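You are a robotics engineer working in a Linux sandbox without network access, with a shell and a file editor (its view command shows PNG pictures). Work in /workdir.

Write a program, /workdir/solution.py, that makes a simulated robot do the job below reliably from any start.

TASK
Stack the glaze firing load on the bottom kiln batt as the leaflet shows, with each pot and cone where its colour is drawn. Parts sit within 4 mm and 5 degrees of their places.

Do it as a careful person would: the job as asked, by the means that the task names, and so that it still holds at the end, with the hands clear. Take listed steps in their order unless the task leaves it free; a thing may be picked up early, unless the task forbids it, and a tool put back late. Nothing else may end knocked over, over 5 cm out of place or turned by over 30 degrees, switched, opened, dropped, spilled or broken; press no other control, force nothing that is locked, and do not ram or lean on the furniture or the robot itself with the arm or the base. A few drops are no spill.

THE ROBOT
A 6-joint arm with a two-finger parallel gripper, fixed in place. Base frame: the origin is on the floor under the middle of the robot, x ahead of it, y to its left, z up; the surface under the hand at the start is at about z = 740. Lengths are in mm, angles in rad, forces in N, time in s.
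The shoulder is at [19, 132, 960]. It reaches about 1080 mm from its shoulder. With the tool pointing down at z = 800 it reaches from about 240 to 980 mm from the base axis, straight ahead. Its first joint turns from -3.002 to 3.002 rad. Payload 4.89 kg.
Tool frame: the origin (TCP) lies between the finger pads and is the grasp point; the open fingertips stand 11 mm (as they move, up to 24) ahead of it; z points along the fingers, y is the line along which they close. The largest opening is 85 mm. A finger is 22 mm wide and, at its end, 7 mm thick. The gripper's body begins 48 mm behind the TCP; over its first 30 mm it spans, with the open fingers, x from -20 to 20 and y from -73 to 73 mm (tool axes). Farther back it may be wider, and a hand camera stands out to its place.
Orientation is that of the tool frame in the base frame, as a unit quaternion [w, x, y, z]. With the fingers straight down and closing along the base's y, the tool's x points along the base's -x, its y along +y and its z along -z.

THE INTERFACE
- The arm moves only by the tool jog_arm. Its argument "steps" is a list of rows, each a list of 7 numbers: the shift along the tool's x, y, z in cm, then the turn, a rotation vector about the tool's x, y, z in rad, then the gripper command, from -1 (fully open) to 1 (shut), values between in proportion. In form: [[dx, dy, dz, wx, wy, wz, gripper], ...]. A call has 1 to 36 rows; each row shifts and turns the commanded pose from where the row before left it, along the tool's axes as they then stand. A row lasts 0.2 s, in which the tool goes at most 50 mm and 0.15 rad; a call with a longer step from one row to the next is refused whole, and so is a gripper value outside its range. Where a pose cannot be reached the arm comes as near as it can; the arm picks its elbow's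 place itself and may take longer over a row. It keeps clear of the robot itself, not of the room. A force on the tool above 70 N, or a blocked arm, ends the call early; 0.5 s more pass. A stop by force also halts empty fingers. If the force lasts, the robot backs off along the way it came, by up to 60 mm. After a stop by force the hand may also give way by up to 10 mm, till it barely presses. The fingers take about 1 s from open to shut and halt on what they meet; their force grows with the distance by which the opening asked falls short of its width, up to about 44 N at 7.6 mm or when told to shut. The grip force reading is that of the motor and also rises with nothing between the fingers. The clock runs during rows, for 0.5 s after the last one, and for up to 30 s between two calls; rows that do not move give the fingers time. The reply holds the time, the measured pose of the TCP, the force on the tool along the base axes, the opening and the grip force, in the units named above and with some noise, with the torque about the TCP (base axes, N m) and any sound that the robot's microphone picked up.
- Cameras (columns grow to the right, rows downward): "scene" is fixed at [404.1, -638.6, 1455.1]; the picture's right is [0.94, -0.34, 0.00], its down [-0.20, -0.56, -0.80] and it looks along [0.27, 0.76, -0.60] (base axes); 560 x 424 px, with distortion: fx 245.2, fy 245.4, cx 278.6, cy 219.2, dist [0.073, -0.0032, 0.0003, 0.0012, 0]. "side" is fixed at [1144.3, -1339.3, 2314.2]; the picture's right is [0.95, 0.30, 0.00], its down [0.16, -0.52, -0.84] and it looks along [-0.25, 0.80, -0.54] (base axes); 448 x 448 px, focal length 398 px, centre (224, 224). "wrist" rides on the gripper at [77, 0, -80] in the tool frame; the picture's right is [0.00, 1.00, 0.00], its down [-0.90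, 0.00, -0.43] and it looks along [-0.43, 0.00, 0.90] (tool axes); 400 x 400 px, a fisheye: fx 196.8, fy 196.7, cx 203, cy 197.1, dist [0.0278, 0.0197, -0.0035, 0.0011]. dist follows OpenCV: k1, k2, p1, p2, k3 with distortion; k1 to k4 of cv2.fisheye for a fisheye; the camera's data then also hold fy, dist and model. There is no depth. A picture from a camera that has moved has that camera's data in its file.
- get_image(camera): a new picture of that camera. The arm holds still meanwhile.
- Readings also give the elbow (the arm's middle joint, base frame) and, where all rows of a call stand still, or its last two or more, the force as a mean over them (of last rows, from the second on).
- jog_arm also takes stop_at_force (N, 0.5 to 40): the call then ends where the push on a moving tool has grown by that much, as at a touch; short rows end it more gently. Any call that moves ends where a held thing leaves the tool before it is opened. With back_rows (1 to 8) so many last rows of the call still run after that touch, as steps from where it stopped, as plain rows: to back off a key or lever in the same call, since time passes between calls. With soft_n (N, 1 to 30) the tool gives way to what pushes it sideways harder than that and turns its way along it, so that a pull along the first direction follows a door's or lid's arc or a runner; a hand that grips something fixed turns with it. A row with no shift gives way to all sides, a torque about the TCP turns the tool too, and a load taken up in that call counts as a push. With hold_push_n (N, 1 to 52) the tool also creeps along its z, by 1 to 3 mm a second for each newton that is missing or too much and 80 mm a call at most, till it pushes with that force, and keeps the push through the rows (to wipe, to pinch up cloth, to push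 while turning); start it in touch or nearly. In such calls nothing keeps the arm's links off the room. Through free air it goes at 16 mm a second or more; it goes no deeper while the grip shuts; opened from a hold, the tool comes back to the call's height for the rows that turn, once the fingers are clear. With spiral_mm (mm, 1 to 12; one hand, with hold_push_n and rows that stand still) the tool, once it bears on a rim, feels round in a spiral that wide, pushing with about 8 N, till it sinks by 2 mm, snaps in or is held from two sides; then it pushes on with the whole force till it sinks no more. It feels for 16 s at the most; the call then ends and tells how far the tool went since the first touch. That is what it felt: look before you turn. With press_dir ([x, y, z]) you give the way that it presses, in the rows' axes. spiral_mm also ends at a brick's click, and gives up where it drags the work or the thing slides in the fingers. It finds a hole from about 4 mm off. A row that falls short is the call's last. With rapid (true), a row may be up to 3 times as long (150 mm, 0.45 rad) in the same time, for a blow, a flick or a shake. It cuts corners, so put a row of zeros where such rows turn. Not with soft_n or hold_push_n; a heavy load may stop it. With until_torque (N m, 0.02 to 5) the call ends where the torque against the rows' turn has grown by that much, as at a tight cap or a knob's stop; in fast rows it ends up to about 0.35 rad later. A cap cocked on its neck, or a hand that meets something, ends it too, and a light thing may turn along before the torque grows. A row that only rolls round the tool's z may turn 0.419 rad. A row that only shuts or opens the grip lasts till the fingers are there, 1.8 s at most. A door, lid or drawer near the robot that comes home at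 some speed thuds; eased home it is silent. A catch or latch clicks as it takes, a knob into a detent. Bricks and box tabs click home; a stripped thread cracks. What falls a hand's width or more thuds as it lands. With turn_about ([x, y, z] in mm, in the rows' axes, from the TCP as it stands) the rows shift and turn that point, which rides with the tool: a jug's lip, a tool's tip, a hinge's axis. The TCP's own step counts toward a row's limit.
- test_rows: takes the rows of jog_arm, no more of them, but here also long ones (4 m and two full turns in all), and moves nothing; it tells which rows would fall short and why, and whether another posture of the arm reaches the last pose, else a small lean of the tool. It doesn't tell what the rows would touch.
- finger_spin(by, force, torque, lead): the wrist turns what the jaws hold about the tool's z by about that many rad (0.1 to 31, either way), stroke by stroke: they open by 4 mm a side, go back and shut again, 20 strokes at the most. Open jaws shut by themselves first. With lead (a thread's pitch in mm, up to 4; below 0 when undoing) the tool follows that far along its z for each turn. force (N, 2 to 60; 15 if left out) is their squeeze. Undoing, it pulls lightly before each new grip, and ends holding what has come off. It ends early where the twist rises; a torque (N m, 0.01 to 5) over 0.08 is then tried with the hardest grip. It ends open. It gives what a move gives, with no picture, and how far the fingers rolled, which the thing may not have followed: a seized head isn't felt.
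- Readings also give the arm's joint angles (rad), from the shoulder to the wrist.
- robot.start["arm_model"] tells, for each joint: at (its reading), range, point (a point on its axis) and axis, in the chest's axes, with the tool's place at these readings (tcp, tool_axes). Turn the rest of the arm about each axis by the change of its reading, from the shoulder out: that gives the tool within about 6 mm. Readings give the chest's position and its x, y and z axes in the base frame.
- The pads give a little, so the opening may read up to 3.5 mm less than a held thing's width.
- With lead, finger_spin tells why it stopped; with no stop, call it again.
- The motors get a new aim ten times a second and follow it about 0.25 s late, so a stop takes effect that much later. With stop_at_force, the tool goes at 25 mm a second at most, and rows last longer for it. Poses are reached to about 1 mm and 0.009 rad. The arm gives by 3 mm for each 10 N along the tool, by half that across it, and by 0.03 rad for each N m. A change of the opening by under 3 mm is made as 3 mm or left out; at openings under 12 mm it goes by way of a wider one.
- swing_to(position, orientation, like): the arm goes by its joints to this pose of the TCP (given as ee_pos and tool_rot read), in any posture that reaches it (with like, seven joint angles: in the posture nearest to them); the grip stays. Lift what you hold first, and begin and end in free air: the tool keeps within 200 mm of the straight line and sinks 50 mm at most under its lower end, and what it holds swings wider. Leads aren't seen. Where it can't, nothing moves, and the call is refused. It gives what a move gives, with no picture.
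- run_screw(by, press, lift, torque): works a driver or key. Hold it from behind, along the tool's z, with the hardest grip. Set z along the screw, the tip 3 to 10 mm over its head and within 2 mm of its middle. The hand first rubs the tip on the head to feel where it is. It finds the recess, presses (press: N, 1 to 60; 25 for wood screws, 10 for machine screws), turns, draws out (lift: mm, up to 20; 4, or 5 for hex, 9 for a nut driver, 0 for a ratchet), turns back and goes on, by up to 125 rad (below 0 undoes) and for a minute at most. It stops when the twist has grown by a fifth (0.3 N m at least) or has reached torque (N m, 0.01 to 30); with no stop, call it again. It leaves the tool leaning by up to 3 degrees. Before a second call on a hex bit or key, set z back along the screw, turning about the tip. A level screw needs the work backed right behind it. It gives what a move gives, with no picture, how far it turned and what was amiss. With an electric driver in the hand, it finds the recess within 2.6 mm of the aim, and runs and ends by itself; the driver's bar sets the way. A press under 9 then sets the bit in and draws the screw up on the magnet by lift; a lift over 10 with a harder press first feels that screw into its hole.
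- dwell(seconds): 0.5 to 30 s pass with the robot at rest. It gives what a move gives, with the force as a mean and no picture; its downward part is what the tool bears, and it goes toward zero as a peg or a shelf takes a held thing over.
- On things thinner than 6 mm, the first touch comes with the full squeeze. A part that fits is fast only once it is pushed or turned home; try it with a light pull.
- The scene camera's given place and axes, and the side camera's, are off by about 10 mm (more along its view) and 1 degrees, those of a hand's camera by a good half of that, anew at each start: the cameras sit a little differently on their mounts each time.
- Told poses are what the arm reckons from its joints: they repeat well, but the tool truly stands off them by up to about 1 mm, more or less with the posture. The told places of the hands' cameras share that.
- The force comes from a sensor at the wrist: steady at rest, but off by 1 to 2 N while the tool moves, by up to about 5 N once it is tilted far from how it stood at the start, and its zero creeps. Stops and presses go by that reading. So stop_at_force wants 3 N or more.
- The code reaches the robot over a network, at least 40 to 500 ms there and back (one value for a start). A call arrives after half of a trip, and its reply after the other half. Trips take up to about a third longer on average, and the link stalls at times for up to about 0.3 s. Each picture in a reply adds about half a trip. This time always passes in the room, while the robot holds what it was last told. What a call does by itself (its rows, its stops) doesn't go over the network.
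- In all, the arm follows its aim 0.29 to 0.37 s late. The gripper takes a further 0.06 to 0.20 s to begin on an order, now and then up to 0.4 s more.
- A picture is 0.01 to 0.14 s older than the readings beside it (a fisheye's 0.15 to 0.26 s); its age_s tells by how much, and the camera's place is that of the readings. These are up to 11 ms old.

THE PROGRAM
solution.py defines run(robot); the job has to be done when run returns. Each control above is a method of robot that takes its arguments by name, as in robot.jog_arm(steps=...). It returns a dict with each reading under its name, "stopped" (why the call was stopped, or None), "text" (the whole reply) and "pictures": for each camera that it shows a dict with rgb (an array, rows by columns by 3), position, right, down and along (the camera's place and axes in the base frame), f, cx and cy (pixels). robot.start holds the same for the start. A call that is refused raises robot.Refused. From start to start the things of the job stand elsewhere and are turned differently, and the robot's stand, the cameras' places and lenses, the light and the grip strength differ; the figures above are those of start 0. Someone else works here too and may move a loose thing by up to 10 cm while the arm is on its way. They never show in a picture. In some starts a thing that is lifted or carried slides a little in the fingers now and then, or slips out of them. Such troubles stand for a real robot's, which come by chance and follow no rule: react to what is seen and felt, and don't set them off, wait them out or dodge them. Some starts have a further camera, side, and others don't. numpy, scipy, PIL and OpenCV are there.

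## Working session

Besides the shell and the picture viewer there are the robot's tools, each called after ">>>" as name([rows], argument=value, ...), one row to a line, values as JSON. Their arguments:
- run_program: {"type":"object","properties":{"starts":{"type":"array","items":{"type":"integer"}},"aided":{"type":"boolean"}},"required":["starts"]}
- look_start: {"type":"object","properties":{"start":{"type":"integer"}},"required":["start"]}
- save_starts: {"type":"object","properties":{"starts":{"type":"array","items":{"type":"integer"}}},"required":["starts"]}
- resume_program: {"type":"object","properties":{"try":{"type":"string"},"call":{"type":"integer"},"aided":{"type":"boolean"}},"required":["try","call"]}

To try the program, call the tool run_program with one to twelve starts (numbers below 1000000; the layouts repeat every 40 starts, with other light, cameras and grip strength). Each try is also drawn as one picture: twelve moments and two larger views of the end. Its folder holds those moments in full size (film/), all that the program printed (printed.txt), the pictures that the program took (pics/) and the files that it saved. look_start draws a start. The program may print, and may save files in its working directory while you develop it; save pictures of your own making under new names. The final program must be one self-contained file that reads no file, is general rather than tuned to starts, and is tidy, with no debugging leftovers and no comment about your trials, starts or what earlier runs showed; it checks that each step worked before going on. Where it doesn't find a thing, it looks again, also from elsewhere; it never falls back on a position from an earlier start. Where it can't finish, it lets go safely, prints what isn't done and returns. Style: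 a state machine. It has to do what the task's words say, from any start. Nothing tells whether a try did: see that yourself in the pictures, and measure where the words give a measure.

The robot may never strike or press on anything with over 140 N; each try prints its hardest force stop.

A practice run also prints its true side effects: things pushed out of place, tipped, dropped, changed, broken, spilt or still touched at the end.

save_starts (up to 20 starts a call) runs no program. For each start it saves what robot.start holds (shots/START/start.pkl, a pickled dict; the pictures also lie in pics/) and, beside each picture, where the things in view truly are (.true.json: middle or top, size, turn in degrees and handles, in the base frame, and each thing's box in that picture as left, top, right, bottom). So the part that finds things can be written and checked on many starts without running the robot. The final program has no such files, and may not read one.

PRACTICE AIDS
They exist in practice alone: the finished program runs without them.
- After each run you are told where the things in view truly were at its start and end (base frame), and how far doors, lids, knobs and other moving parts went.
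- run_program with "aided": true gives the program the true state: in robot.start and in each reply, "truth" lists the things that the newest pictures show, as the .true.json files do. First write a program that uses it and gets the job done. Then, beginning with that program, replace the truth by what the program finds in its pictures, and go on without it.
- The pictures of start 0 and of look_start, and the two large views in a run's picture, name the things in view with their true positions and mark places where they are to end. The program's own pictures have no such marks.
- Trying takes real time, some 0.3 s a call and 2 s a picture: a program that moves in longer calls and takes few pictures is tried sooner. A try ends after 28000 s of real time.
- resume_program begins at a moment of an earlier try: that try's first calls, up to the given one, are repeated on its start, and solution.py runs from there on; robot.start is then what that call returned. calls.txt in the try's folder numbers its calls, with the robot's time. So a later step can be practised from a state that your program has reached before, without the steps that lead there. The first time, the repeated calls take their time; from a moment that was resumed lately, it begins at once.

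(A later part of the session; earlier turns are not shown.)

```bash
cd /workdir && cat src/a_geo.py src/b_shape.py src/c_parts.py
```

```text
import copy
from enum import Enum
from functools import lru_cache

import cv2
import numpy as np
from scipy import ndimage
from scipy.spatial import ConvexHull, cKDTree
from scipy.spatial.transform import Rotation

# ---------------------------------------------------------------- geometry

UP = np.array([0.0, 0.0, 1.0])
TABLE_Z = 740.0


def unit(v):
    v = np.asarray(v, float)
    return v / (np.linalg.norm(v, axis=-1, keepdims=True) + 1e-12)


def rot(vector):
    return Rotation.from_rotvec(np.asarray(vector, float)).as_matrix()


def rotvec(R):
    return Rotation.from_matrix(R).as_rotvec()


def rot_z(angle):
    c, s = np.cos(angle), np.sin(angle)
    return np.array([[c, -s, 0.0], [s, c, 0.0], [0.0, 0.0, 1.0]])


def heading(angle):
    return np.array([np.cos(angle), np.sin(angle), 0.0])


def angle_between(a, b):
    return float(np.arccos(np.clip(unit(a) @ unit(b), -1, 1)))


def wrap(angle, period=2 * np.pi):
    return (angle + period / 2) % period - period / 2


class Pose:
    """A rigid frame: rotation R and origin p."""

    def __init__(self, R=None, p=(0, 0, 0)):
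        self.R = np.eye(3) if R is None else np.asarray(R, float)
        self.p = np.asarray(p, float)

    def __matmul__(self, other):
        return Pose(self.R @ other.R, self.R @ other.p + self.p)

    def inv(self):
        return Pose(self.R.T, -self.R.T @ self.p)

    def to_world(self, points):
        return np.asarray(points, float) @ self.R.T + self.p

    def to_local(self, points):
        return (np.asarray(points, float) - self.p) @ self.R

    def shifted(self, shift):
        return Pose(self.R, self.p + shift)

    def turned(self, vector, pivot):
        """Turned by a rotation vector about a point."""
        return Pose(rot(vector), pivot) @ self.shifted(-pivot)

    def nudged(self, twist):
        """Shifted by twist[:3] and turned by twist[3:], both in its own axes."""
        return Pose(self.R @ rot(twist[3:]), self.p + self.R @ twist[:3])

    @property
    def yaw(self):
        return float(np.arctan2(self.R[1, 0], self.R[0, 0]))

    @property
    def tilt(self):
        return angle_between(self.R[:, 2], UP)


def between(a, b, share):
    return Pose(a.R @ rot(share * rotvec(a.R.T @ b.R)), a.p + share * (b.p - a.p))


def apart(a, b):
    """The distance and the angle between two poses."""
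    return float(np.linalg.norm(a.p - b.p)), float(np.arccos(np.clip((np.trace(a.R.T @ b.R) - 1) / 2, -1, 1)))


def flat_pose(x, y, z, yaw=0.0):
    return Pose(rot_z(yaw), (x, y, z))


def tool_rotation(yaw, lean=0.0, lean_yaw=None):
    """Fingers down with the camera looking towards yaw; they lean towards lean_yaw."""
    towards = heading(yaw if lean_yaw is None else lean_yaw)
    return rot(np.cross(towards, UP) * lean) @ rot_z(yaw) @ np.diag([-1.0, 1.0, -1.0])


# ---------------------------------------------------------------- the arm

ARM_FOOT = np.array([60.0, 0.0, 960.0])
UPPER_ARM, FOREARM, WRIST_LINK, WRIST_TO_TCP = 425.0, 392.0, 100.0, 242.1
UPPER_ARM_SIDE, FOREARM_SIDE, WRIST_SIDE = 138.0, 7.0, 134.0
JOINT_LOW = np.array([-2.9, -1.6, 0.22, -1.1, 0.3, -2.98])
JOINT_HIGH = np.array([2.9, 1.9, 2.7, 4.7, 2.84, 2.98])


def joints_for(tool, leeway=0.0):
    """The six joint angles for a tool pose (elbow up), or None if out of reach."""
    z = tool.R[:, 2]
    wrist = tool.p - WRIST_TO_TCP * z - ARM_FOOT
    span = np.hypot(wrist[0], wrist[1])
    if span < WRIST_SIDE + 60:
        return None
    base = np.arctan2(wrist[1], wrist[0]) - np.arcsin(WRIST_SIDE / span)
    out, side = heading(base), heading(base + np.pi / 2)
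    link = unit(np.cross(z, side))
    end = wrist - WRIST_LINK * link
    r, h = end @ out, end[2]
    cos_bend = (r * r + h * h - UPPER_ARM ** 2 - FOREARM ** 2) / (2 * UPPER_ARM * FOREARM)
    if abs(cos_bend) > 1:
        return None
    bend = np.arccos(cos_bend)
    lift = np.arctan2(r, h) - np.arctan2(FOREARM * np.sin(bend), UPPER_ARM + FOREARM * cos_bend)
    pitch = lift + bend + np.arctan2(link[2], link @ out)
    across = np.cross(link, z)
    roll = np.arctan2(np.cross(across, tool.R[:, 1]) @ z, across @ tool.R[:, 1])
    q = np.array([base, lift, bend, wrap(pitch - 1.8) + 1.8, angle_between(side, z), roll])
    return q if np.all(q > JOINT_LOW - leeway) and np.all(q < JOINT_HIGH + leeway) else None


def arm_points(q):
    """Elbow and forearm's end in the arm's plane, its normal, the wrist's centre and the tool."""
    out, side = heading(q[0]), heading(q[0] + np.pi / 2)
    elbow = ARM_FOOT + UPPER_ARM * (np.sin(q[1]) * out + np.cos(q[1]) * UP)
    end = elbow + FOREARM * (np.sin(q[1] + q[2]) * out + np.cos(q[1] + q[2]) * UP)
    rise = q[3] - q[1] - q[2]
    link = np.cos(rise) * out + np.sin(rise) * UP
    wrist = end + WRIST_SIDE * side + WRIST_LINK * link
    z = np.cos(q[4]) * side + np.sin(q[4]) * np.cross(side, link)
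    across = np.cross(link, z)
    y = np.cos(q[5]) * across + np.sin(q[5]) * np.cross(z, across)
    tool = Pose(np.column_stack([np.cross(y, z), y, z]), wrist + WRIST_TO_TCP * z)
    return elbow, end, side, wrist, tool
from a_geo import *
# ---------------------------------------------------------------- shapes

OUTLINE, CREASE, PRINT = 0, 1, 2

# Which way a mark faces, as (outward from its middle, away from the top or bottom face that it lies in).
FLAT, INNER_WALL, NEAR_SIDE = (0, 1), (-1, -0.15), (1, 0.2)


def ring(radius, z, centre=(0.0, 0.0), count=36, phase=0.0):
    a = phase + 2 * np.pi * np.arange(count) / count
    return np.column_stack([centre[0] + radius * np.cos(a), centre[1] + radius * np.sin(a), np.full(count, z)])


def rectangle(x0, x1, y0, y1, z):
    return np.array([[x0, y0, z], [x1, y0, z], [x1, y1, z], [x0, y1, z]], float)


def box(x0, x1, y0, y1, z0, z1):
    return np.vstack([rectangle(x0, x1, y0, y1, z0), rectangle(x0, x1, y0, y1, z1)])


def turned(*profile, **options):
    """The corners of a turned body, from its (radius, height) profile."""
    return np.vstack([ring(radius, z, **options) for radius, z in profile])


def along(a, b, spacing):
    count = max(1, int(round(np.linalg.norm(b - a) / spacing)))
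    return a + (b - a) * ((np.arange(count) + 0.5) / count)[:, None]


class Shape:
    """A union of convex pieces, with marks: closed flat lines that are printed or cut on it."""

    def __init__(self, pieces, marks=(), spacing=3.0):
        self.pieces = [np.asarray(piece, float) for piece in pieces]
        self.corners = np.vstack(self.pieces)
        self.middle = (self.corners.min(0) + self.corners.max(0)) / 2
        self.radius = np.linalg.norm(self.corners - self.middle, axis=1).max()
        self.planes, rows, skin = [], [], []
        random = np.random.default_rng(0)

        def add(a, b, normal_a, normal_b, kind):
            rows.extend([*point, *unit(b - a), *normal_a, *normal_b, kind] for point in along(a, b, spacing))

        for piece in self.pieces:
            hull = ConvexHull(piece)
            normals = hull.equations[:, :3]
            self.planes.append(np.unique(hull.equations.round(4), axis=0))
            triangles = piece[hull.simplices]
            areas = np.linalg.norm(np.cross(*np.diff(triangles, axis=1).swapaxes(0, 1)), axis=1)
            chosen = random.choice(len(areas), int(hull.area / (1.5 * spacing) ** 2), p=areas / areas.sum())
            skin.append((random.dirichlet([1, 1, 1], len(chosen))[..., None] * triangles[chosen]).sum(1))
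            for i, neighbours in enumerate(hull.neighbors):
                for j in neighbours[neighbours > i]:
                    fold = angle_between(normals[i], normals[j])
                    if fold > 0.01:
                        a, b = piece[np.intersect1d(hull.simplices[i], hull.simplices[j])]
                        add(a, b, normals[i], normals[j], CREASE if fold > 0.9 else OUTLINE)
        folds = len(rows)
        for line, kind, (outward, upward) in marks:
            for a, b in zip(line, np.roll(line, -1, 0)):
                face = UP if a[2] > self.middle[2] else -UP
                add(a, b, unit(outward * unit(np.cross(b - a, UP)) + upward * face), face, kind)
        rows, self.folds = np.array(rows), np.arange(len(rows)) < folds
        self.points, self.tangents = rows[:, :3], rows[:, 3:6]
        self.normals_a, self.normals_b, self.kinds = rows[:, 6:9], rows[:, 9:12], rows[:, 12].astype(int)
        self.frame = np.vstack([self.corners, self.points[self.kinds == CREASE]])
        self.skin = np.vstack([self.frame, *skin])
        scatter = random.uniform(self.corners.min(0), self.corners.max(0), (600, 3))
        self.inner = scatter[self.gap(scatter) < -1.0][:80]

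    def gap(self, points):
        """About how far points lie outside the shape (negative inside)."""
        return np.min([(points @ planes[:, :3].T + planes[:, 3]).max(-1) for planes in self.planes], axis=0)

    def roof(self, up):
        """The inner points, raised to just under the surface."""
        points = self.inner[:, None] + np.arange(0, 2 * self.radius, 2.0)[:, None] * up
        return points[np.arange(len(points)), (self.gap(points) < 0).cumsum(1).argmax(1)]

    def hides(self, points, eye, swell=-0.3):
        """Whether the shape stands between the points and the eye."""
        hidden = np.zeros(len(points), bool)
        for planes in self.planes:
            start = points @ planes[:, :3].T + planes[:, 3] - swell
            slope = (eye - points) @ planes[:, :3].T + 1e-9
            t = -start / slope
            hidden |= np.where(slope < 0, t, 0).max(1, initial=0) < np.where(slope > 0, t, 1).min(1, initial=1)
        return hidden

    def contour(self, eye):
        """The edge points seen from the eye, their tangents, outward directions and kinds."""
        sight = eye - self.points
        front_a, front_b = (self.normals_a * sight).sum(1) > 0, (self.normals_b * sight).sum(1) > 0
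        outline = (front_a != front_b) & self.folds
        keep = np.nonzero(outline | (front_a & front_b & (self.kinds != OUTLINE)))[0]
        if len(self.planes) > 1:
            keep = keep[~self.hides(self.points[keep], eye)]
        return (self.points[keep], self.tangents[keep], (self.normals_a + self.normals_b)[keep],
                np.where(outline[keep], OUTLINE, self.kinds[keep]))


class Body:
    """A shape at a pose, with how far a fit may move it and how well the last fit went."""

    sunk = -np.inf

    def __init__(self, shape, pose, give=None, colour=None):
        self.shape, self.pose, self.give, self.colour = shape, pose, give, colour
        self.support = self.match = 0.0
        self.seen = 0

    @property
    def centre(self):
        return self.pose.to_world(self.shape.middle)

    @property
    def bottom(self):
        return self.pose.p[2] + (self.shape.corners @ self.pose.R[2]).min()

    @property
    def top(self):
        return self.pose.p[2] + (self.shape.corners @ self.pose.R[2]).max()

    def gap(self, points):
        return self.shape.gap(self.pose.to_local(points))

    def beside(self, point):
        """How far a point lies outside the footprint of a level slab (negative inside)."""
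        return (np.abs(self.pose.to_local(point)) - self.shape.corners.max(0))[:2].max()

    def hides(self, points, eye, swell=-0.3):
        return self.shape.hides(self.pose.to_local(points), self.pose.to_local(eye), swell)
from b_shape import *
# ---------------------------------------------------------------- the parts
# Each part's frame lies in the middle of its underside; y points to the back of the drawings.

BOARD_Z = TABLE_Z + 9.0
BATT_THICK, SHELF_THICK, HOLDER_THICK = 12.0, 8.0, 16.0
PROP_HEIGHT, SETTER_FLOOR, HOLDER_FLOOR = 65.5, 5.0, 4.0
SETTER_SPOTS = [(-60.0, 32.0), (0.0, -36.0), (60.0, 32.0)]
STUD_SPOTS = [(0.0, 58.0), (-88.0, -58.0), (88.0, -58.0)]
SHELF_POT_SPOTS = [(-66.0, 36.0), (66.0, 36.0)]
FINGER_HOLES = [(-27.0, 0.0), (27.0, 0.0)]
HOLDER_SPOT = (0.0, -48.0)
CONE_SPOTS = [(-36.0, 0.0), (0.0, 0.0), (36.0, 0.0)]

BOARD = Shape([box(-124, 124, -159, 159, 0, BOARD_Z - TABLE_Z)], spacing=10.0)
BATTENS = Shape([box(x - 5, x + 5, -70, 70, -20, 0) for x in (-70, 70)], spacing=4.0)
RACK = Shape([box(-76, 76, -14, 14, 0, 11)], spacing=4.0)
BATT = Shape([box(-110, 110, -80, 80, 0, BATT_THICK)],
             [(ring(30.75, BATT_THICK, spot, 48), PRINT, FLAT) for spot in SETTER_SPOTS], 5.0)
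SHELF = Shape([box(-105, 105, -75, 75, 0, SHELF_THICK)],
              [(ring(20.75, SHELF_THICK, spot), PRINT, FLAT) for spot in SHELF_POT_SPOTS]
              + [(rectangle(-55.7, 55.7, -65.7, -30.3, SHELF_THICK), PRINT, FLAT)]
              + [(ring(15.5, SHELF_THICK, spot), CREASE, FLAT) for spot in FINGER_HOLES]
              + [(ring(6.5, SHELF_THICK, spot, 20), CREASE, FLAT) for spot in STUD_SPOTS], 4.0)
SETTER = Shape([turned((25.4, 0), (25.6, 10.8))],
               [(ring(21.4, 10.3), CREASE, NEAR_SIDE), (ring(19.55, 6.8), PRINT, INNER_WALL)])
POT = Shape([turned((15.4, 0), (21.5, 35.5)), turned((23, 34), (23, 43.3))], [(ring(20, 44.2), CREASE, FLAT)])
PROP = Shape([turned((13, 0), (13, PROP_HEIGHT)), turned((5.5, PROP_HEIGHT - 1), (5.4, 70.5), (3.8, 73), count=18)],
             [(ring(7, 0, count=18), CREASE, FLAT)])
HOLDER = Shape([box(-52, 52, -14, 14, 0, HOLDER_THICK)],
               [(ring(9.7, HOLDER_THICK, spot, 24), CREASE, FLAT) for spot in CONE_SPOTS])
CONE = Shape([turned((9.1, 0), (9.1, 26), (3.8, 58), count=3, phase=-np.pi / 2)], spacing=2.0)

# The leaflet's frame lies in the middle of its lower edge, with y up the page and z out of it.
LEAFLET_SLOPE = np.radians(60.0)
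LEAFLET = Shape([box(-210, 210, 0, 302, -2, 0),
                 [(x, y, z) for x in (-208, 208) for y, z in ((3, -3), (200, -3), (72, -130))],
                 [(x, y, z) for x in (-210, 210) for y, z in ((0, -3), (2, -2), (97, -170), (99, -169))]],
                [(rectangle(x0, x1, y0, y1, 0), PRINT, FLAT) for x0, x1, y0, y1 in (
                    (-201, 201, 8.3, 270.5), (-201, 201, 95.5, 183.5), (-100.5, 100.5, 95.5, 270.5),
                    (0, 201, 8.3, 270.5))], 8.0)


class Rest:
    """A way for a part to lie.

    The headings differ in bulk and are searched for; the turns, added to them, only show in the edges.
    """

    def __init__(self, shape, turn, headings, turns):
        self.R, self.middle = rot(turn), shape.middle
        self.lift = -(shape.corners @ self.R[2]).min()
        self.headings, self.turns = headings, turns

    def pose(self, yaw, floor=0.0):
        """The part's pose with its middle over the origin."""
        R = rot_z(yaw) @ self.R
        return Pose(R, [*(-R @ self.middle)[:2], floor + self.lift])


class Kind:
    """A sort of part: its shape, the ways it may lie (the proper one first) and its symmetry about z."""

    def __init__(self, name, shape, period, rests):
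        self.name, self.shape, self.period = name, shape, period
        self.rests = [Rest(shape, *rest) for rest in rests]


ONE_WAY, BOTH_WAYS, HALF_TURN, FULL_TURN = [0.0], [0.0, np.pi], np.arange(12) * np.pi / 12, np.arange(36) * np.pi / 18
UPRIGHT, ON_SIDE, OVERTURNED, ROUND = (0, 0, 0), (np.pi / 2, 0, 0), (np.pi, 0, 0), 0.0
BOARDS = Kind("board", BOARD, np.pi, [(UPRIGHT, FULL_TURN[:18], ONE_WAY)])
BATTS = Kind("batt", BATT, 2 * np.pi, [(UPRIGHT, FULL_TURN[:18], BOTH_WAYS)])
SHELVES = Kind("shelf", SHELF, 2 * np.pi, [(UPRIGHT, FULL_TURN[:18], BOTH_WAYS)])
SETTERS = Kind("setter", SETTER, ROUND, [(UPRIGHT, ONE_WAY, ONE_WAY), (OVERTURNED, ONE_WAY, ONE_WAY)])
POTS = Kind("pot", POT, ROUND, [(UPRIGHT, ONE_WAY, ONE_WAY), ((1.35, 0, 0), ONE_WAY, FULL_TURN[::6]),
                                (OVERTURNED, ONE_WAY, ONE_WAY)])
PROPS = Kind("prop", PROP, ROUND, [(UPRIGHT, ONE_WAY, ONE_WAY), (ON_SIDE, HALF_TURN, BOTH_WAYS)])
HOLDERS = Kind("holder", HOLDER, np.pi, [(UPRIGHT, HALF_TURN, ONE_WAY), (ON_SIDE, HALF_TURN, BOTH_WAYS),
                                         (OVERTURNED, HALF_TURN, ONE_WAY)])
CONES = Kind("cone", CONE, 2 * np.pi / 3, [(UPRIGHT, ONE_WAY, HALF_TURN[:8:2]),
                                           ((-np.pi / 2, 0, 0), HALF_TURN, BOTH_WAYS)])
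```

```bash
cd /workdir && cat src/d_view.py src/f_fit.py
```

```text
from c_parts import *
# ---------------------------------------------------------------- colours
# log(red / green), log(blue / green), their spread along and across the hue, log brightness, its spread

COLOURS = {
    "white": (0.02, -0.08, 0.060, 0.025, -0.10, 0.25),
    "clay": (0.11, -0.15, 0.045, 0.025, 0.03, 0.16),
    "grey": (0.03, -0.05, 0.070, 0.035, -1.00, 0.25),
    "terracotta": (0.45, -0.26, 0.080, 0.050, -0.32, 0.28),
    "red": (0.65, -0.16, 0.090, 0.055, -0.50, 0.28),
    "blue": (-0.26, 0.39, 0.090, 0.035, -0.75, 0.30),
    "yellow": (0.18, -0.88, 0.200, 0.070, -0.38, 0.30),
    "teal": (-0.65, -0.05, 0.170, 0.070, -0.80, 0.35),
    "pink": (0.45, 0.10, 0.100, 0.060, -0.43, 0.33),
    "green": (-0.32, -0.58, 0.130, 0.080, -0.85, 0.40),
    "board": (0.145, -0.26, 0.040, 0.028, -0.05, 0.16),
    "dark wood": (0.24, -0.28, 0.100, 0.035, -0.80, 0.35),
    "table": (-0.16, 0.15, 0.060, 0.030, -0.15, 0.25),
}
NEUTRAL, PLATE_TINT = np.array([-0.03, 0.0]), np.array([0.02, -0.095])


def tints(rgb):
    logs = np.log(rgb + 6.0)
    return logs[..., 0] - logs[..., 1], logs[..., 2] - logs[..., 1]


def classify(rgb, exposure, cast):
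    """For each colour, how likely it is that each pixel shows it."""
    red, blue = tints(rgb)
    brightness = np.log((rgb.max(-1) + 1) / exposure)
    clipped = (rgb[..., 0] > 250) & (rgb[..., 1] < 250)
    odds = {}
    for name, (mean_red, mean_blue, lengthwise, crosswise, level, spread) in COLOURS.items():
        cos, sin = unit(np.array([mean_red, mean_blue]) - NEUTRAL).tolist()
        a, b = red - float(mean_red + cast[0]), blue - float(mean_blue + cast[1])
        a = np.where(clipped & (a < 0), 0.3 * a, a)
        miss = (((a * cos + b * sin) / lengthwise) ** 2 + ((b * cos - a * sin) / crosswise) ** 2
                + ((brightness - level) / spread) ** 2)
        odds[name] = (1 + miss / 6) ** -4.5 / (lengthwise * crosswise * spread)
    total = sum(odds.values()) + 1.0
    odds["white"] += odds.pop("clay")
    return {name: value / total for name, value in odds.items()}


# ---------------------------------------------------------------- the hand and its camera


def fingertip(opening):
    """How far the fingertips stand ahead of the TCP."""
    return -33.0 + np.sqrt(57.5 ** 2 - (opening / 2 - 5.7) ** 2)


def hand_pieces(opening):
    """The gripper as convex pieces in the tool frame."""
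    tip, face = fingertip(opening), opening / 2
    right = [box(-11, 11, face, face + 8, tip - 38, tip),
             np.vstack([box(-11, 11, face + 2, face + 8, tip - 57, tip - 16),
                        box(-14, 14, face + 8, face + 31, tip - 57, tip - 44)]),
             np.vstack([box(-20, 20, face + 1, face + 14, tip - 51, tip - 38), box(-20, 20, 6, 20, -84, -70)]),
             np.vstack([box(-14, 14, face + 18, face + 31, tip - 57, tip - 45),
                        box(-14, 14, 30, 50 + 0.22 * opening, -95, -66)])]
    palm = np.vstack([box(-20, 20, -22, 22, -52, -50), turned((40, -68), (42, -95), count=12)])
    return right + [piece * [1, -1, 1] for piece in right] + [palm]


def rotation_of(quaternion):
    w, x, y, z = quaternion
    return Rotation.from_quat([x, y, z, w]).as_matrix()


def told_place(picture):
    axes = np.column_stack([picture["right"], picture["down"], picture["along"]])
    u, _, vt = np.linalg.svd(axes)
    return Pose(u @ vt, picture["position"])


class Camera:
    """The wrist camera: its fisheye lens, its told mount and how far that is off."""

    def __init__(self, picture, tool):
        self.focal = np.array([picture["f"], picture["fy"]], float)
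        self.centre = np.array([picture["cx"], picture["cy"]], float)
        self.lens = np.array([*picture["dist"][::-1], 1.0])
        self.told_mount, self.readings = tool.inv() @ told_place(picture), 0
        self.calibrated, self.cast = False, np.zeros(2)
        self.correct(np.zeros(6))

    def correct(self, error):
        self.error, self.correction = error, Pose().nudged(error)
        self.mount = self.told_mount @ self.correction

    def note(self, picture, tool):
        """Average the told mount over the pictures, against the noise of the readings."""
        self.readings += 1
        self.told_mount = between(self.told_mount, tool.inv() @ told_place(picture), 1 / self.readings)
        self.correct(self.error)

    def project(self, points):
        r = np.hypot(points[..., 0], points[..., 1]) + 1e-9
        theta = np.minimum(np.arctan2(r, points[..., 2]), 1.6)
        return points[..., :2] * (theta * np.polyval(self.lens, theta * theta) / r)[..., None] * self.focal + self.centre


def sample(image, pixels, method=cv2.INTER_LINEAR):
    """The image's values at pixel positions given as a 2-D array of (column, row)."""
    return cv2.remap(image, pixels.astype(np.float32), None, method, borderMode=cv2.BORDER_CONSTANT)


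class View:
    """One wrist picture, with the place it was taken from."""

    def __init__(self, picture, camera, opening):
        self.camera, self.opening = camera, opening
        self.told = told_place(picture)
        self.rgb = np.asarray(picture["rgb"], np.float32)
        self.smooth = cv2.GaussianBlur(self.rgb, (0, 0), 0.6)
        self.forget()

    def forget(self):
        """Drop what was worked out under an earlier calibration."""
        self.maps = {}

    @property
    def place(self):
        return self.told @ self.camera.correction

    @property
    def tool(self):
        return self.told @ self.camera.told_mount.inv()

    def pixels(self, points):
        return self.camera.project(self.place.to_local(points))

    @property
    def clear(self):
        """1 where the picture shows the room, 0 on the hand and outside the lens's circle."""
        if "clear" not in self.maps:
            blind = np.zeros(self.rgb.shape[:2], np.uint8)
            for piece in hand_pieces(self.opening):
                outline = self.camera.project(self.camera.mount.to_local(piece))
                cv2.fillConvexPoly(blind, cv2.convexHull(outline.round().astype(np.int32)), 1)
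            margin = 5 if self.camera.calibrated else 25
            blind = cv2.dilate(blind, np.ones((margin, margin), np.uint8))
            rows, columns = np.indices(blind.shape)
            radius = np.hypot(columns - self.camera.centre[0], rows - self.camera.centre[1])
            blind[(radius > 0.5 * blind.shape[0]) & (self.smooth.max(2) < 12)] = 1
            blind[[0, -1], :] = blind[:, [0, -1]] = 1
            self.maps["clear"] = 1 - cv2.dilate(blind, np.ones((3, 3), np.uint8)).astype(np.float32)
        return self.maps["clear"]

    def shows(self, pixels):
        return sample(self.clear, np.atleast_2d(pixels)[None])[0] > 0.99

    def likeness(self, colour):
        """For each pixel, from 0 to 1, how much it looks like the colour."""
        if "colours" not in self.maps:
            exposure = float(np.percentile(self.smooth.max(2)[self.clear > 0], 80))
            self.maps["colours"] = classify(self.smooth, max(exposure, 120.0), self.camera.cast)
        return self.maps["colours"][colour]

    @property
    def grain(self):
        """For each pixel, the cosine and sine of twice the edge's direction, scaled by how clear the edge is."""
        if "grain" not in self.maps:
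            x, y = (cv2.Sobel(self.smooth, cv2.CV_32F, *order, scale=1 / 8) for order in ((1, 0), (0, 1)))
            xx, xy, yy = (x * x).sum(2), (x * y).sum(2), (y * y).sum(2)
            self.maps["grain"] = cv2.GaussianBlur(np.dstack([xx - yy, 2 * xy]) / (xx + yy + 36)[..., None], (0, 0), 0.7)
        return self.maps["grain"]

    def covered(self, bodies, margin=5):
        """1 on and near the bodies' images."""
        mask = np.zeros(self.rgb.shape[:2], np.uint8)
        for body in bodies:
            outline = self.pixels(body.pose.to_world(np.vstack([body.shape.corners, body.shape.points])))
            cv2.fillConvexPoly(mask, cv2.convexHull(outline.round().astype(np.int32)), 1)
        return cv2.dilate(mask, np.ones((margin, margin), np.uint8))
from d_view import *
# ---------------------------------------------------------------- fitting shapes to pictures

FREE = np.array([30, 30, 30, 0.5, 0.5, 0.5])
LEVEL = np.array([30, 30, 0.02, 1e-4, 1e-4, 0.5])
MOUNT_GIVE = np.array([8, 8, 8, 0.02, 0.02, 0.02])
STEP = 0.5


def visible_contour(body, view, others=()):
    """The body's edge points in a view: local points, pixels, outward normals and kinds."""
    eye = view.place.p
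    points, tangents, outward, kinds = body.shape.contour(body.pose.to_local(eye))
    if not len(points):
        return points, np.zeros((0, 2)), np.zeros((0, 2)), kinds
    world = body.pose.to_world(np.stack([points, points + 0.1 * tangents, points + 0.1 * outward]))
    pixels, ahead, outside = view.pixels(world)
    normals = unit(ahead - pixels)[:, ::-1] * [1, -1]
    normals *= np.where(((outside - pixels) * normals).sum(1) < 0, -1, 1)[:, None]
    end_on = np.abs((unit(eye - world[0]) * (tangents @ body.pose.R.T)).sum(1)) > 0.97
    keep = view.shows(pixels) & ~end_on & (points[:, 2] > body.sunk)
    for other in others:
        if keep.any():
            keep[keep] = ~other.hides(world[0][keep], eye)
    return points[keep], pixels[keep], normals[keep], kinds[keep]


def in_the_way(others, body, eye):
    """Those of the other bodies that might hide some of this one."""
    line = np.linspace(body.centre, eye, 16)
    return [other for other in others if other is not body and other.gap(line).min() < body.shape.radius + 10
            and other.top > body.bottom + 1]


def search_lines(pixels, normals, reach):
    offsets = np.arange(-reach, reach + STEP / 2, STEP)
    return offsets, pixels[:, None] + offsets[:, None] * normals[:, None]


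def strongest(response, offsets, reach):
    """For each line of responses, the offset and height of its best peak; near peaks are preferred."""
    left, here, right = response[:, :-2], response[:, 1:-1], response[:, 2:]
    offsets = offsets[1:-1]
    peaks = here * ((here >= left) & (here > right)) * np.exp(-(offsets / reach) ** 2) * (np.abs(offsets) <= reach)
    rows, best = np.arange(len(here)), peaks.argmax(1)
    a, b, c = left[rows, best], here[rows, best], right[rows, best]
    shift = np.clip(0.5 * (a - c) / np.minimum(a - 2 * b + c, -1e-6), -1, 1)
    return offsets[best] + STEP * shift, np.where(peaks[rows, best] > 0, b, 0)


def edge_offsets(view, pixels, normals, kinds, reach):
    """How far along its normal each edge truly lies, and how clear it is (0 to 1)."""
    offsets, lines = search_lines(pixels, normals, reach + 2.0)
    colours = sample(view.smooth, lines, cv2.INTER_CUBIC)
    grey = colours.mean(2)
    step = np.linalg.norm(colours[:, 5:-1] - colours[:, 1:-5], axis=2)
    valley = np.maximum(np.minimum(grey[:, 6:], grey[:, :-6]) - grey[:, 3:-3], 0)
    valley = np.where(valley > 0, (grey[:, 6:] + grey[:, :-6]) / 2 - grey[:, 3:-3], 0)
    response = np.where((kinds == PRINT)[:, None], 5 * valley, step) * sample(view.clear, lines)[:, 3:-3]
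    found, height = strongest(response, offsets[3:-3], reach)
    return found, height ** 2 / (height ** 2 + 22.0 ** 2)


def region_offsets(view, colour, pixels, normals, reach):
    """The same for the border of a patch of the given colour."""
    offsets, lines = search_lines(pixels, normals, reach + 3.5)
    total = np.cumsum(sample(view.likeness(colour), lines), axis=1)
    response = (2 * total[:, 6:-6] - total[:, :-12] - total[:, 12:]) / 6
    response *= sample(view.clear, lines)[:, 12:]
    found, height = strongest(np.maximum(response, 0), offsets[6:-6] + STEP / 2, reach)
    return found, np.clip(1.5 * height, 0, 1) ** 2


def fit(bodies, views, reaches=(3, 2, 1.5, 1.5), by_colour=False, others=(), camera=None, axes=np.eye(3)):
    """Move the bodies (and the camera's mount, if given) till their edges meet those in the views.

    Each body's give says how far it may shift along and turn about the axes.
    """
    starts = [(body.centre, body.pose.R) for body in bodies]
    blockers = [[in_the_way([*bodies, *others], body, view.place.p) for view in views] for body in bodies]
    size = 6 * len(bodies) + 6
    for reach in reaches:
        blocks = []
        for index, body in enumerate(bodies):
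            for view, hiding in zip(views, blockers[index]):
                points, pixels, normals, kinds = visible_contour(body, view, hiding)
                if by_colour:
                    points, pixels, normals = (a[kinds == OUTLINE] for a in (points, pixels, normals))
                if len(points) < 5:
                    continue
                if by_colour:
                    found, clarity = region_offsets(view, body.colour, pixels, normals, reach)
                else:
                    found, clarity = edge_offsets(view, pixels, normals, kinds, reach)
                place, world = view.place, body.pose.to_world(points)
                seen = place.to_local(world)
                moved = view.camera.project(seen + 0.01 * np.eye(3)[:, None])
                slope = ((moved - pixels) * normals).sum(2).T / 0.01
                own = slope @ place.R.T @ axes
                jacobian = np.zeros((len(points), size))
                jacobian[:, 6 * index:6 * index + 6] = np.hstack([own, np.cross((world - body.centre) @ axes, own)])
                jacobian[:, -6:] = -np.hstack([slope, np.cross(seen, slope)])
                blocks.append((jacobian, found, clarity, np.full(len(points), index)))
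        if not blocks:
            for body in bodies:
                body.support, body.seen = 0.0, 0
            return
        jacobian, found, clarity, owner = (np.concatenate(column) for column in zip(*blocks))
        give = np.concatenate([body.give for body in bodies] + [MOUNT_GIVE if camera else np.full(6, 1e-7)])
        drift = [np.concatenate([(body.centre - centre) @ axes, rotvec(body.pose.R @ R.T) @ axes])
                 for body, (centre, R) in zip(bodies, starts)]
        drift = np.concatenate(drift + [camera.error if camera else np.zeros(6)])
        scaled, change = jacobian * give, np.zeros(size)
        for width in (reach, reach / 2, reach / 4, reach / 4):
            weight = clarity / (1 + ((found - scaled @ change) / width) ** 2) / (0.3 + reach / 4) ** 2
            change = np.linalg.solve((scaled.T * weight) @ scaled + np.eye(size),
                                     (scaled.T * weight) @ found - drift / give)
        agree = clarity * np.exp(-((found - scaled @ change) / 0.8) ** 2)
        change *= give
        for index, body in enumerate(bodies):
            pivot = Pose(axes, body.centre)
            body.pose = pivot.nudged(change[6 * index:6 * index + 6]) @ pivot.inv() @ body.pose
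            body.seen = int((owner == index).sum())
            body.support = float(agree[owner == index].sum() / max(body.seen, 1))
        if camera:
            camera.correct(camera.error + change[-6:])
```

```bash
cd /workdir && cat src/g_search.py
```

```text
from f_fit import *
# ---------------------------------------------------------------- searching for parts

LOOSE = np.array([15, 15, 5, 0.15, 0.15, 0.4])
PLATE = np.array([30, 30, 2, 1e-4, 1e-4, 0.5])
FIRM, SLID = np.array([1.2, 0.5, 0.15, 0.01, 0.01, 0.02]), np.array([2.5, 0.5, 2.5, 0.02, 0.1, 0.03])
SWINGS = np.radians([0, 8, -8, 17, -17, 28, -28])
SLIDES = [(0, -4), (0, 0), (0, 4), (0, 8), (0, 12), (0, 16), (0, 21), (5, 0), (-5, 0), (5, 7), (-5, 7)]
SHELF_REST_Z = BOARD_Z + 20.0
FOUND, SURE = 0.26, 0.45
TILE = 72.0


class Part(Body):
    """A body of a known kind and colour."""

    def __init__(self, kind, colour, pose, give=LOOSE):
        super().__init__(kind.shape, pose, give, colour)
        self.kind, self.held, self.views = kind, False, []

    @property
    def sunk(self):
        """A standing cone's foot is out of sight in its hole."""
        return 12.0 if self.kind is CONES and self.pose.tilt < 0.5 and not self.held else -np.inf

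    @property
    def score(self):
        return self.support * self.match

    @property
    def rank(self):
        """The score, with a lead for parts that stand as they should."""
        return self.score * (1.0 if self.pose.tilt < 0.7 else 0.7)

    def copy(self, pose=None, give=None):
        twin = copy.copy(self)
        twin.pose, twin.give = pose or self.pose, self.give if give is None else give
        return twin


def unhidden(view, colour, known):
    """1 where the picture can tell about this colour: not on the hand, the leaflet or things of that colour."""
    screens = [body for body in known if body.colour == colour or body.shape is LEAFLET]
    key = tuple(body.pose for body in screens)
    if view.maps.get("screens") != key:
        view.maps["screens"], view.maps["unhidden"] = key, view.clear * (1 - view.covered(screens))
    return view.maps["unhidden"]


class Volume:
    """A grid of points over a level frame, which tells where all views agree on a colour."""

    def __init__(self, views, frame, size, step, heights):
        self.views, self.frame, self.step, self.heights = views, frame, step, np.asarray(heights, float)
        self.xs, self.ys = (np.arange(-half, half + 1, step) for half in np.array(size) / 2)
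        z, y, x = np.meshgrid(self.heights - frame.p[2], self.ys, self.xs, indexing="ij")
        points = frame.to_world(np.stack([x, y, z], -1).reshape(-1, len(self.xs), 3))
        self.pixels = [view.pixels(points).astype(np.float32) for view in views]
        self.weights = [(400 / np.linalg.norm(points - view.place.p, axis=2)).astype(np.float32) ** 2 for view in views]

    def agreement(self, colour, known=()):
        votes, voters = 0.0, 0.25
        for view, pixels, weight in zip(self.views, self.pixels, self.weights):
            usable = unhidden(view, colour, known)
            votes = votes + weight * sample(view.likeness(colour) * usable, pixels)
            voters = voters + weight * sample(usable, pixels)
        return (votes / voters).reshape(len(self.heights), len(self.ys), len(self.xs))

    def tiles(self, colour, known):
        """The middles of the square tiles in which some of the colour shows."""
        patches = cv2.blur(self.agreement(colour, known).max(0), (4, 4)) > 0.6
        rows, columns = np.nonzero(patches)
        cells = np.unique(np.column_stack([self.xs[columns], self.ys[rows]]) // TILE, axis=0)
        return [self.frame @ flat_pose(*(cell + 0.5) * TILE, 0) for cell in cells]

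    def lookup(self, agreement, points):
        """The agreement at points of the room."""
        x, y, _ = np.moveaxis(self.frame.to_local(points), -1, 0)
        level = np.interp(points[..., 2], self.heights, np.arange(len(self.heights)))
        return ndimage.map_coordinates(agreement, [level, (y - self.ys[0]) / self.step, (x - self.xs[0]) / self.step],
                                       order=1)

    def response(self, agreement, shape, pose):
        """For each place, how much better the colour is agreed on inside the shape than around it."""
        half = int(shape.radius / self.step) + 3
        x, y = np.meshgrid(*[self.step * np.arange(-half, half + 1)] * 2)
        heights = pose.to_world(shape.corners)[:, 2]
        inside = around = count = 0.0
        for level, z in zip(agreement, self.heights):
            if heights.min() < z < heights.max():
                gap = shape.gap(pose.to_local(np.dstack([x, y, np.full(x.shape, z)])))
                core = (gap < 0).astype(np.float32)
                rim = cv2.dilate(core, np.ones((7, 7))) - cv2.dilate(core, np.ones((3, 3)))
                if core.any():
                    kernel = core - rim * core.sum() / rim.sum()
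                    inside, count = inside + cv2.filter2D(level, -1, kernel, borderType=cv2.BORDER_CONSTANT), count + core.sum()
        return inside / count if count else np.zeros_like(agreement[0])

    def guesses(self, kind, colour, known, floors, count):
        """Likely poses for parts of a kind, as (strength, pose), the likeliest first."""
        agreement, found = self.agreement(colour, known), []
        for rest in kind.rests:
            poses = [rest.pose(yaw, floor) for floor in floors for yaw in rest.headings]
            responses = np.array([self.response(agreement, kind.shape, pose) for pose in poses])
            best = responses.max(0)
            for _ in range(count):
                row, column = np.unravel_index(best.argmax(), best.shape)
                if best[row, column] < 0.15:
                    break
                spot = self.frame @ flat_pose(self.xs[column], self.ys[row], -self.frame.p[2])
                pose = poses[responses[:, row, column].argmax()]
                found.append((float(best[row, column]), [spot @ flat_pose(0, 0, 0, turn) @ pose for turn in rest.turns]))
                cv2.circle(best, (int(column), int(row)), int(max(22.0, 0.6 * kind.shape.radius) / self.step), 0, -1)
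        return sorted(found, key=lambda guess: -guess[0])


def nearest_views(views, point, count, known=()):
    """The views that show the point from closest by."""
    screens = [body for body in known if body.shape is LEAFLET]
    showing = [view for view in views if view.shows(view.pixels(point))[0]
               and not any(screen.hides(point[None], view.place.p)[0] for screen in screens)]
    return sorted(showing, key=lambda view: np.linalg.norm(view.place.p - point))[:count]


def colour_inside(body, views, others=()):
    """How much the visible points of a body look like its colour. A white flank takes the colour of its floor."""
    points, inside = body.shape.roof(body.pose.R[2]) if body.colour == "white" else body.shape.inner, []
    points = body.pose.to_world(points[points[:, 2] > body.sunk])
    for view in views:
        pixels = view.pixels(points)
        keep = view.shows(pixels)
        for other in in_the_way(others, body, view.place.p):
            keep &= ~other.hides(points, view.place.p)
        inside.extend(sample(view.likeness(body.colour), pixels[None])[0][keep])
    return inside


def colour_match(body, views, others=()):
    """How much of the body has its colour, less how much of its surroundings has."""
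    inside, outside = colour_inside(body, views, others), []
    for view in views:
        _, pixels, normals, kinds = visible_contour(body, view, in_the_way(others, body, view.place.p))
        around = (pixels + 3.5 * normals)[None, kinds == OUTLINE]
        if around.size:
            usable = sample(unhidden(view, body.colour, others), around) > 0.99
            outside.extend(sample(view.likeness(body.colour), around)[usable])
    return float(np.mean(inside) - sum(outside) / (len(outside) + 20)) if len(inside) > 10 else 0.0


def refine(part, views, others=(), rough_give=None, rough=(7, 5, 3), axes=np.eye(3)):
    """A copy of the part, fitted by its edges and rated. With a rough give it is first fitted by its colour."""
    fitted = part.copy(give=rough_give)
    if rough_give is not None:
        fit([fitted], views, rough, by_colour=True, others=others, axes=axes)
    fitted.give = part.give
    fit([fitted], views, (3.5, 2.5, 1.5, 1.5), others=others, axes=axes)
    fitted.match = colour_match(fitted, views, others)
    return fitted


def settle(part, views, others=()):
    """The best of several fits that begin a few millimetres round the part's pose; near ones are preferred."""
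    tries = [refine(part, views, others), refine(part, views, others, part.give, (5, 3))]
    tries += [refine(part.copy(part.pose.shifted(shift)), views, others) for shift in ring(3.0, 0, count=5)]
    return max(tries, key=lambda one: one.support * np.exp(-(np.linalg.norm(one.centre - part.centre) / 12) ** 2))


def polish(part, views, others=()):
    """The best of several fits for a part that may also be tilted."""
    tries = [refine(part, views, others, give) for give in (None, LEVEL, LOOSE)]
    start = max(tries[:2], key=lambda one: one.score)
    for lean in 0.25 * np.array([(1, 0, 0), (-1, 0, 0), (0, 1, 0), (0, -1, 0)]):
        tries.append(refine(part.copy(start.pose.turned(lean, start.centre)), views, others))
    return max(tries, key=lambda one: one.score)


def find_in_hand(part, view, hold):
    """The held part as the view shows it: where it was gripped, unless it has plainly slid or swung."""
    tool = view.tool
    firm = part.copy(tool @ hold, FIRM)
    pads, across, tries = tool.to_world((0, 0, fingertip(view.opening) - 9)), tool.R[:, 1], []
    for swing in SWINGS:
        for ahead, down in SLIDES:
            slide = ahead * np.cross(across, UP) - down * UP
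            tries.append(part.copy(firm.pose.turned(swing * across, pads).shifted(slide), SLID))
            fit(tries[-1:], [view], (5, 3, 2, 1.5, 1.5), axes=tool.R)
    fit([firm], [view], (3, 2, 1.5, 1.5), axes=tool.R)

    def rating(one):
        slide = (one.pose.to_world(firm.pose.to_local(pads)) - pads) / [14, 14, 60]
        unlikely = slide @ slide + (apart(one.pose, firm.pose)[1] / 1.2) ** 2
        return (one.support * one.seen - 4) / max(one.seen, firm.seen, 1) * 0.92 * np.exp(-unlikely)

    slid = max(tries, key=rating)
    return slid if rating(slid) > max(firm.support, 0.3) else firm


def overlap(a, b):
    """Whether two bodies claim much of the same space."""
    return np.linalg.norm(a.centre - b.centre) < a.shape.radius + b.shape.radius and max(
        (a.gap(b.pose.to_world(b.shape.inner)) < 0).mean(), (b.gap(a.pose.to_world(a.shape.inner)) < 0).mean()) > 0.15


def outline_guesses(views, tiles, kind, known, count):
    """Likely poses by edges alone, for a part that doesn't stand out in colour. The tiles lie on their floors."""
    steps = np.arange(1.5 - TILE / 2, TILE / 2, 3.0)
    shifts = np.array([(x, y, 0) for x in steps for y in steps])
    grains, found = {}, []
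    for view in views:
        explained = view.covered([body for body in known if body.shape not in (BATT, SHELF)], 3)
        for plate in (body for body in known if body.shape in (BATT, SHELF)):
            for column, row in visible_contour(plate, view)[1]:
                cv2.circle(explained, (round(column), round(row)), 3, 1, -1)
        grains[view] = view.grain * (view.clear * (1 - explained))[..., None]
    for tile in tiles:
        near = nearest_views(views, tile.p + 20 * UP, 4, known)
        for rest in kind.rests:
            for yaw in rest.headings:
                body, scores = Body(kind.shape, tile @ rest.pose(yaw)), np.zeros(len(shifts))
                for view in near:
                    points, _, normals, _ = (a[::3] for a in visible_contour(body, view))
                    if len(points):
                        pixels = view.pixels(body.pose.to_world(points) + (shifts @ tile.R.T)[:, None])
                        x, y = normals.T
                        scores += (sample(grains[view], pixels) * np.c_[x * x - y * y, 2 * x * y]).sum(2).mean(1)
                spot = tile @ Pose(p=shifts[scores.argmax()])
                found.append((scores.max() / (len(near) + 1), [spot @ rest.pose(yaw + turn) for turn in rest.turns]))
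    chosen = []
    for strength, poses in sorted(found, key=lambda guess: -guess[0])[:40]:
        if all(np.linalg.norm(poses[0].p - other[0].p) > 14 for _, other in chosen):
            chosen.append((strength, poses))
    return chosen[:count]


def fit_guesses(guesses, kind, colour, views, known):
    """A fitted and rated part for each guess that is worth it."""
    parts = []
    for strength, poses in guesses:
        if strength > 0.4 * guesses[0][0]:
            tries = [Part(kind, colour, pose) for pose in poses]
            near = nearest_views(views, tries[0].centre, 5, known)
            best = max((refine(one, near, known, give) for one in tries for give in (LEVEL, None)), key=lambda one: one.score)
            if best.score > 0.2 and not any(overlap(best, other) and best.rank < 0.5 * other.rank for other in parts):
                best = max(best, polish(best, near, known), key=lambda one: one.score)
            best.views = near
            parts.append(best)
    return parts


def find_plates(views, camera):
    """The batt and the shelf, or None. They also calibrate the camera."""
    volume = Volume(views, flat_pose(500, 100, 0), (1200, 2000), 8, [TABLE_Z + 6, SHELF_REST_Z + 4])
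    pairs = [(strength + other_strength, batt[0], shelf[0])
             for strength, batt in volume.guesses(BATTS, "white", [], [TABLE_Z], 3)
             for other_strength, shelf in volume.guesses(SHELVES, "white", [], [SHELF_REST_Z], 3)
             if np.linalg.norm(batt[0].p - shelf[0].p) > 140]
    for _, batt, shelf in sorted(pairs, key=lambda pair: -pair[0]):
        plates = [Part(BATTS, "white", batt, LEVEL), Part(SHELVES, "white", shelf, PLATE)]
        fit(plates, views, (10, 8, 6), by_colour=True, camera=camera)
        fit(plates, views, (5, 4, 3, 2), camera=camera)
        plates = [better_way_round(plate, views) for plate in plates]
        fit(plates, views, (2, 1.5, 1.5), camera=camera)
        if min(plate.support for plate in plates) > 0.42:
            return plates
        camera.correct(np.zeros(6))
    return None


def better_way_round(plate, views, others=()):
    both = [plate.copy(plate.pose @ flat_pose(0, 0, 0, turn)) for turn in BOTH_WAYS]
    for one in both:
        fit([one], views, (2, 1.5), others=others)
    return max(both, key=lambda one: one.support)


def colour_cast(plates, views):
    """How the light tints what is white."""
    colours = [np.zeros((0, 3))]
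    for plate in plates:
        for view in nearest_views(views, plate.centre, 5):
            pixels = view.pixels(plate.pose.to_world(plate.shape.roof(UP)))
            colours.append(sample(view.smooth, pixels[None])[0][view.shows(pixels)])
    colours = np.vstack(colours)
    colours = colours[colours.max(1) < 250]
    return np.median(tints(colours), 1) - PLATE_TINT if len(colours) > 60 else np.zeros(2)


def find_leaflet(views, plates):
    """The leaflet that faces the batt, or None."""
    batt = plates[0].pose
    volume = Volume(views, flat_pose(*batt.p[:2], 0), (1400, 1400), 10, np.arange(745, 1040, 20))
    agreement = volume.agreement("white", plates)
    across, up = np.linspace(-195, 195, 5), np.linspace(15, 290, 5)
    page = [(x, y, 0) for x in across for y in up]
    beside = ([(x, y, 0) for x in (-226, 226) for y in up] + [(x, 320, 0) for x in across]
              + [(x, -8, 14) for x in np.repeat(across, 2)])
    weights = np.repeat([1 / len(page), -1 / len(beside)], [len(page), len(beside)])
    slope = Pose(rot((LEAFLET_SLOPE, 0, 0)), (0, 0, TABLE_Z + 3.5))
    offsets = np.array([(x, y, 0) for x in range(-360, 361, 15) for y in range(75, 480, 15)], float)
    guesses = []
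    for yaw in np.radians(np.arange(0, 360, 5)):
        facing = flat_pose(*batt.p[:2], 0, yaw)
        scores = volume.lookup(agreement, facing.to_world(offsets[:, None] + slope.to_world(page + beside))) @ weights
        guesses.append((scores.max(), facing @ slope.shifted(offsets[scores.argmax()])))
    leaflets = [Body(LEAFLET, pose, LEVEL, "white") for _, pose in sorted(guesses, key=lambda guess: -guess[0])[:3]]
    for leaflet in leaflets:
        fit([leaflet], views, (14, 10, 7, 5, 3), by_colour=True)
        fit([leaflet], views, (4, 3, 2, 1.5))
    best = max(leaflets, key=lambda leaflet: leaflet.support)
    return best if best.support > 0.25 else None


def find_boards(views, frame, size, known):
    """The wooden boards that the parts are laid out on."""
    boards = []
    for _, (pose,) in Volume(views, frame, size, 6, [BOARD_Z - 1]).guesses(BOARDS, "board", [], [TABLE_Z], 3):
        board = Body(BOARD, pose, LEVEL, "board")
        fit([board], views, (12, 8, 5), by_colour=True, others=known)
        fit([board], views, (4, 3, 2), others=known)
        if board.support > 0.3 and not any(overlap(board, other) for other in boards):
            boards.append(board)
    return boards


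# ---------------------------------------------------------------- reading the leaflet

POT_COLOURS = ["blue", "yellow", "teal", "pink", "green"]

# Where the page shows the pots on the setters (step 3), and the pots and cones of the finished load.
DRAWN_LOWER_POTS = [(34.5, 238.5), (47.2, 223.0), (73.0, 233.0)]
DRAWN_UPPER_POTS = [(-120.5, 78.5), (-75.5, 70.5)]
DRAWN_CONES = [(-117.5, 61.0), (-104.8, 59.5), (-93.1, 58.5)]


def drawn_colours(view, leaflet, spots, half_width):
    """The colour that a view shows at each spot of the page."""
    patch = np.array([(x, y, 0) for x in np.linspace(-half_width, half_width, 5) for y in np.linspace(-3, 3, 7)])
    pixels = view.pixels(leaflet.pose.to_world(np.array([(*spot, 0) for spot in spots])[:, None] + patch))
    if sample(view.clear, pixels).min() < 0.99:
        return None
    return np.median(sample(view.rgb, pixels), axis=1)


def name_pots(colours, cast):
    """The names of the five pots' colours, or None if they aren't plain."""
    drawn = np.column_stack(tints(colours)) - cast - NEUTRAL
    known = np.array([COLOURS[name][:2] for name in POT_COLOURS]) - NEUTRAL
    agreement = unit(drawn) @ unit(known).T
    best = agreement.argmax(1)
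    plain = len(set(best)) == 5 and agreement.max(1).min() > 0.8 and np.linalg.norm(drawn, axis=1).min() > 0.12
    return [POT_COLOURS[index] for index in best] if plain else None


def name_cones(colours):
    """The names of the three cones' colours, or None if they aren't plain."""
    redness, brightness = tints(colours)[0], colours.mean(1)
    *others, red = np.argsort(redness)
    grey, white = sorted(others, key=lambda index: brightness[index])
    if redness[red] - redness[others].max() < 0.15 or brightness[white] < 1.25 * brightness[grey]:
        return None
    return [{red: "red", white: "white", grey: "grey"}[index] for index in range(3)]
```

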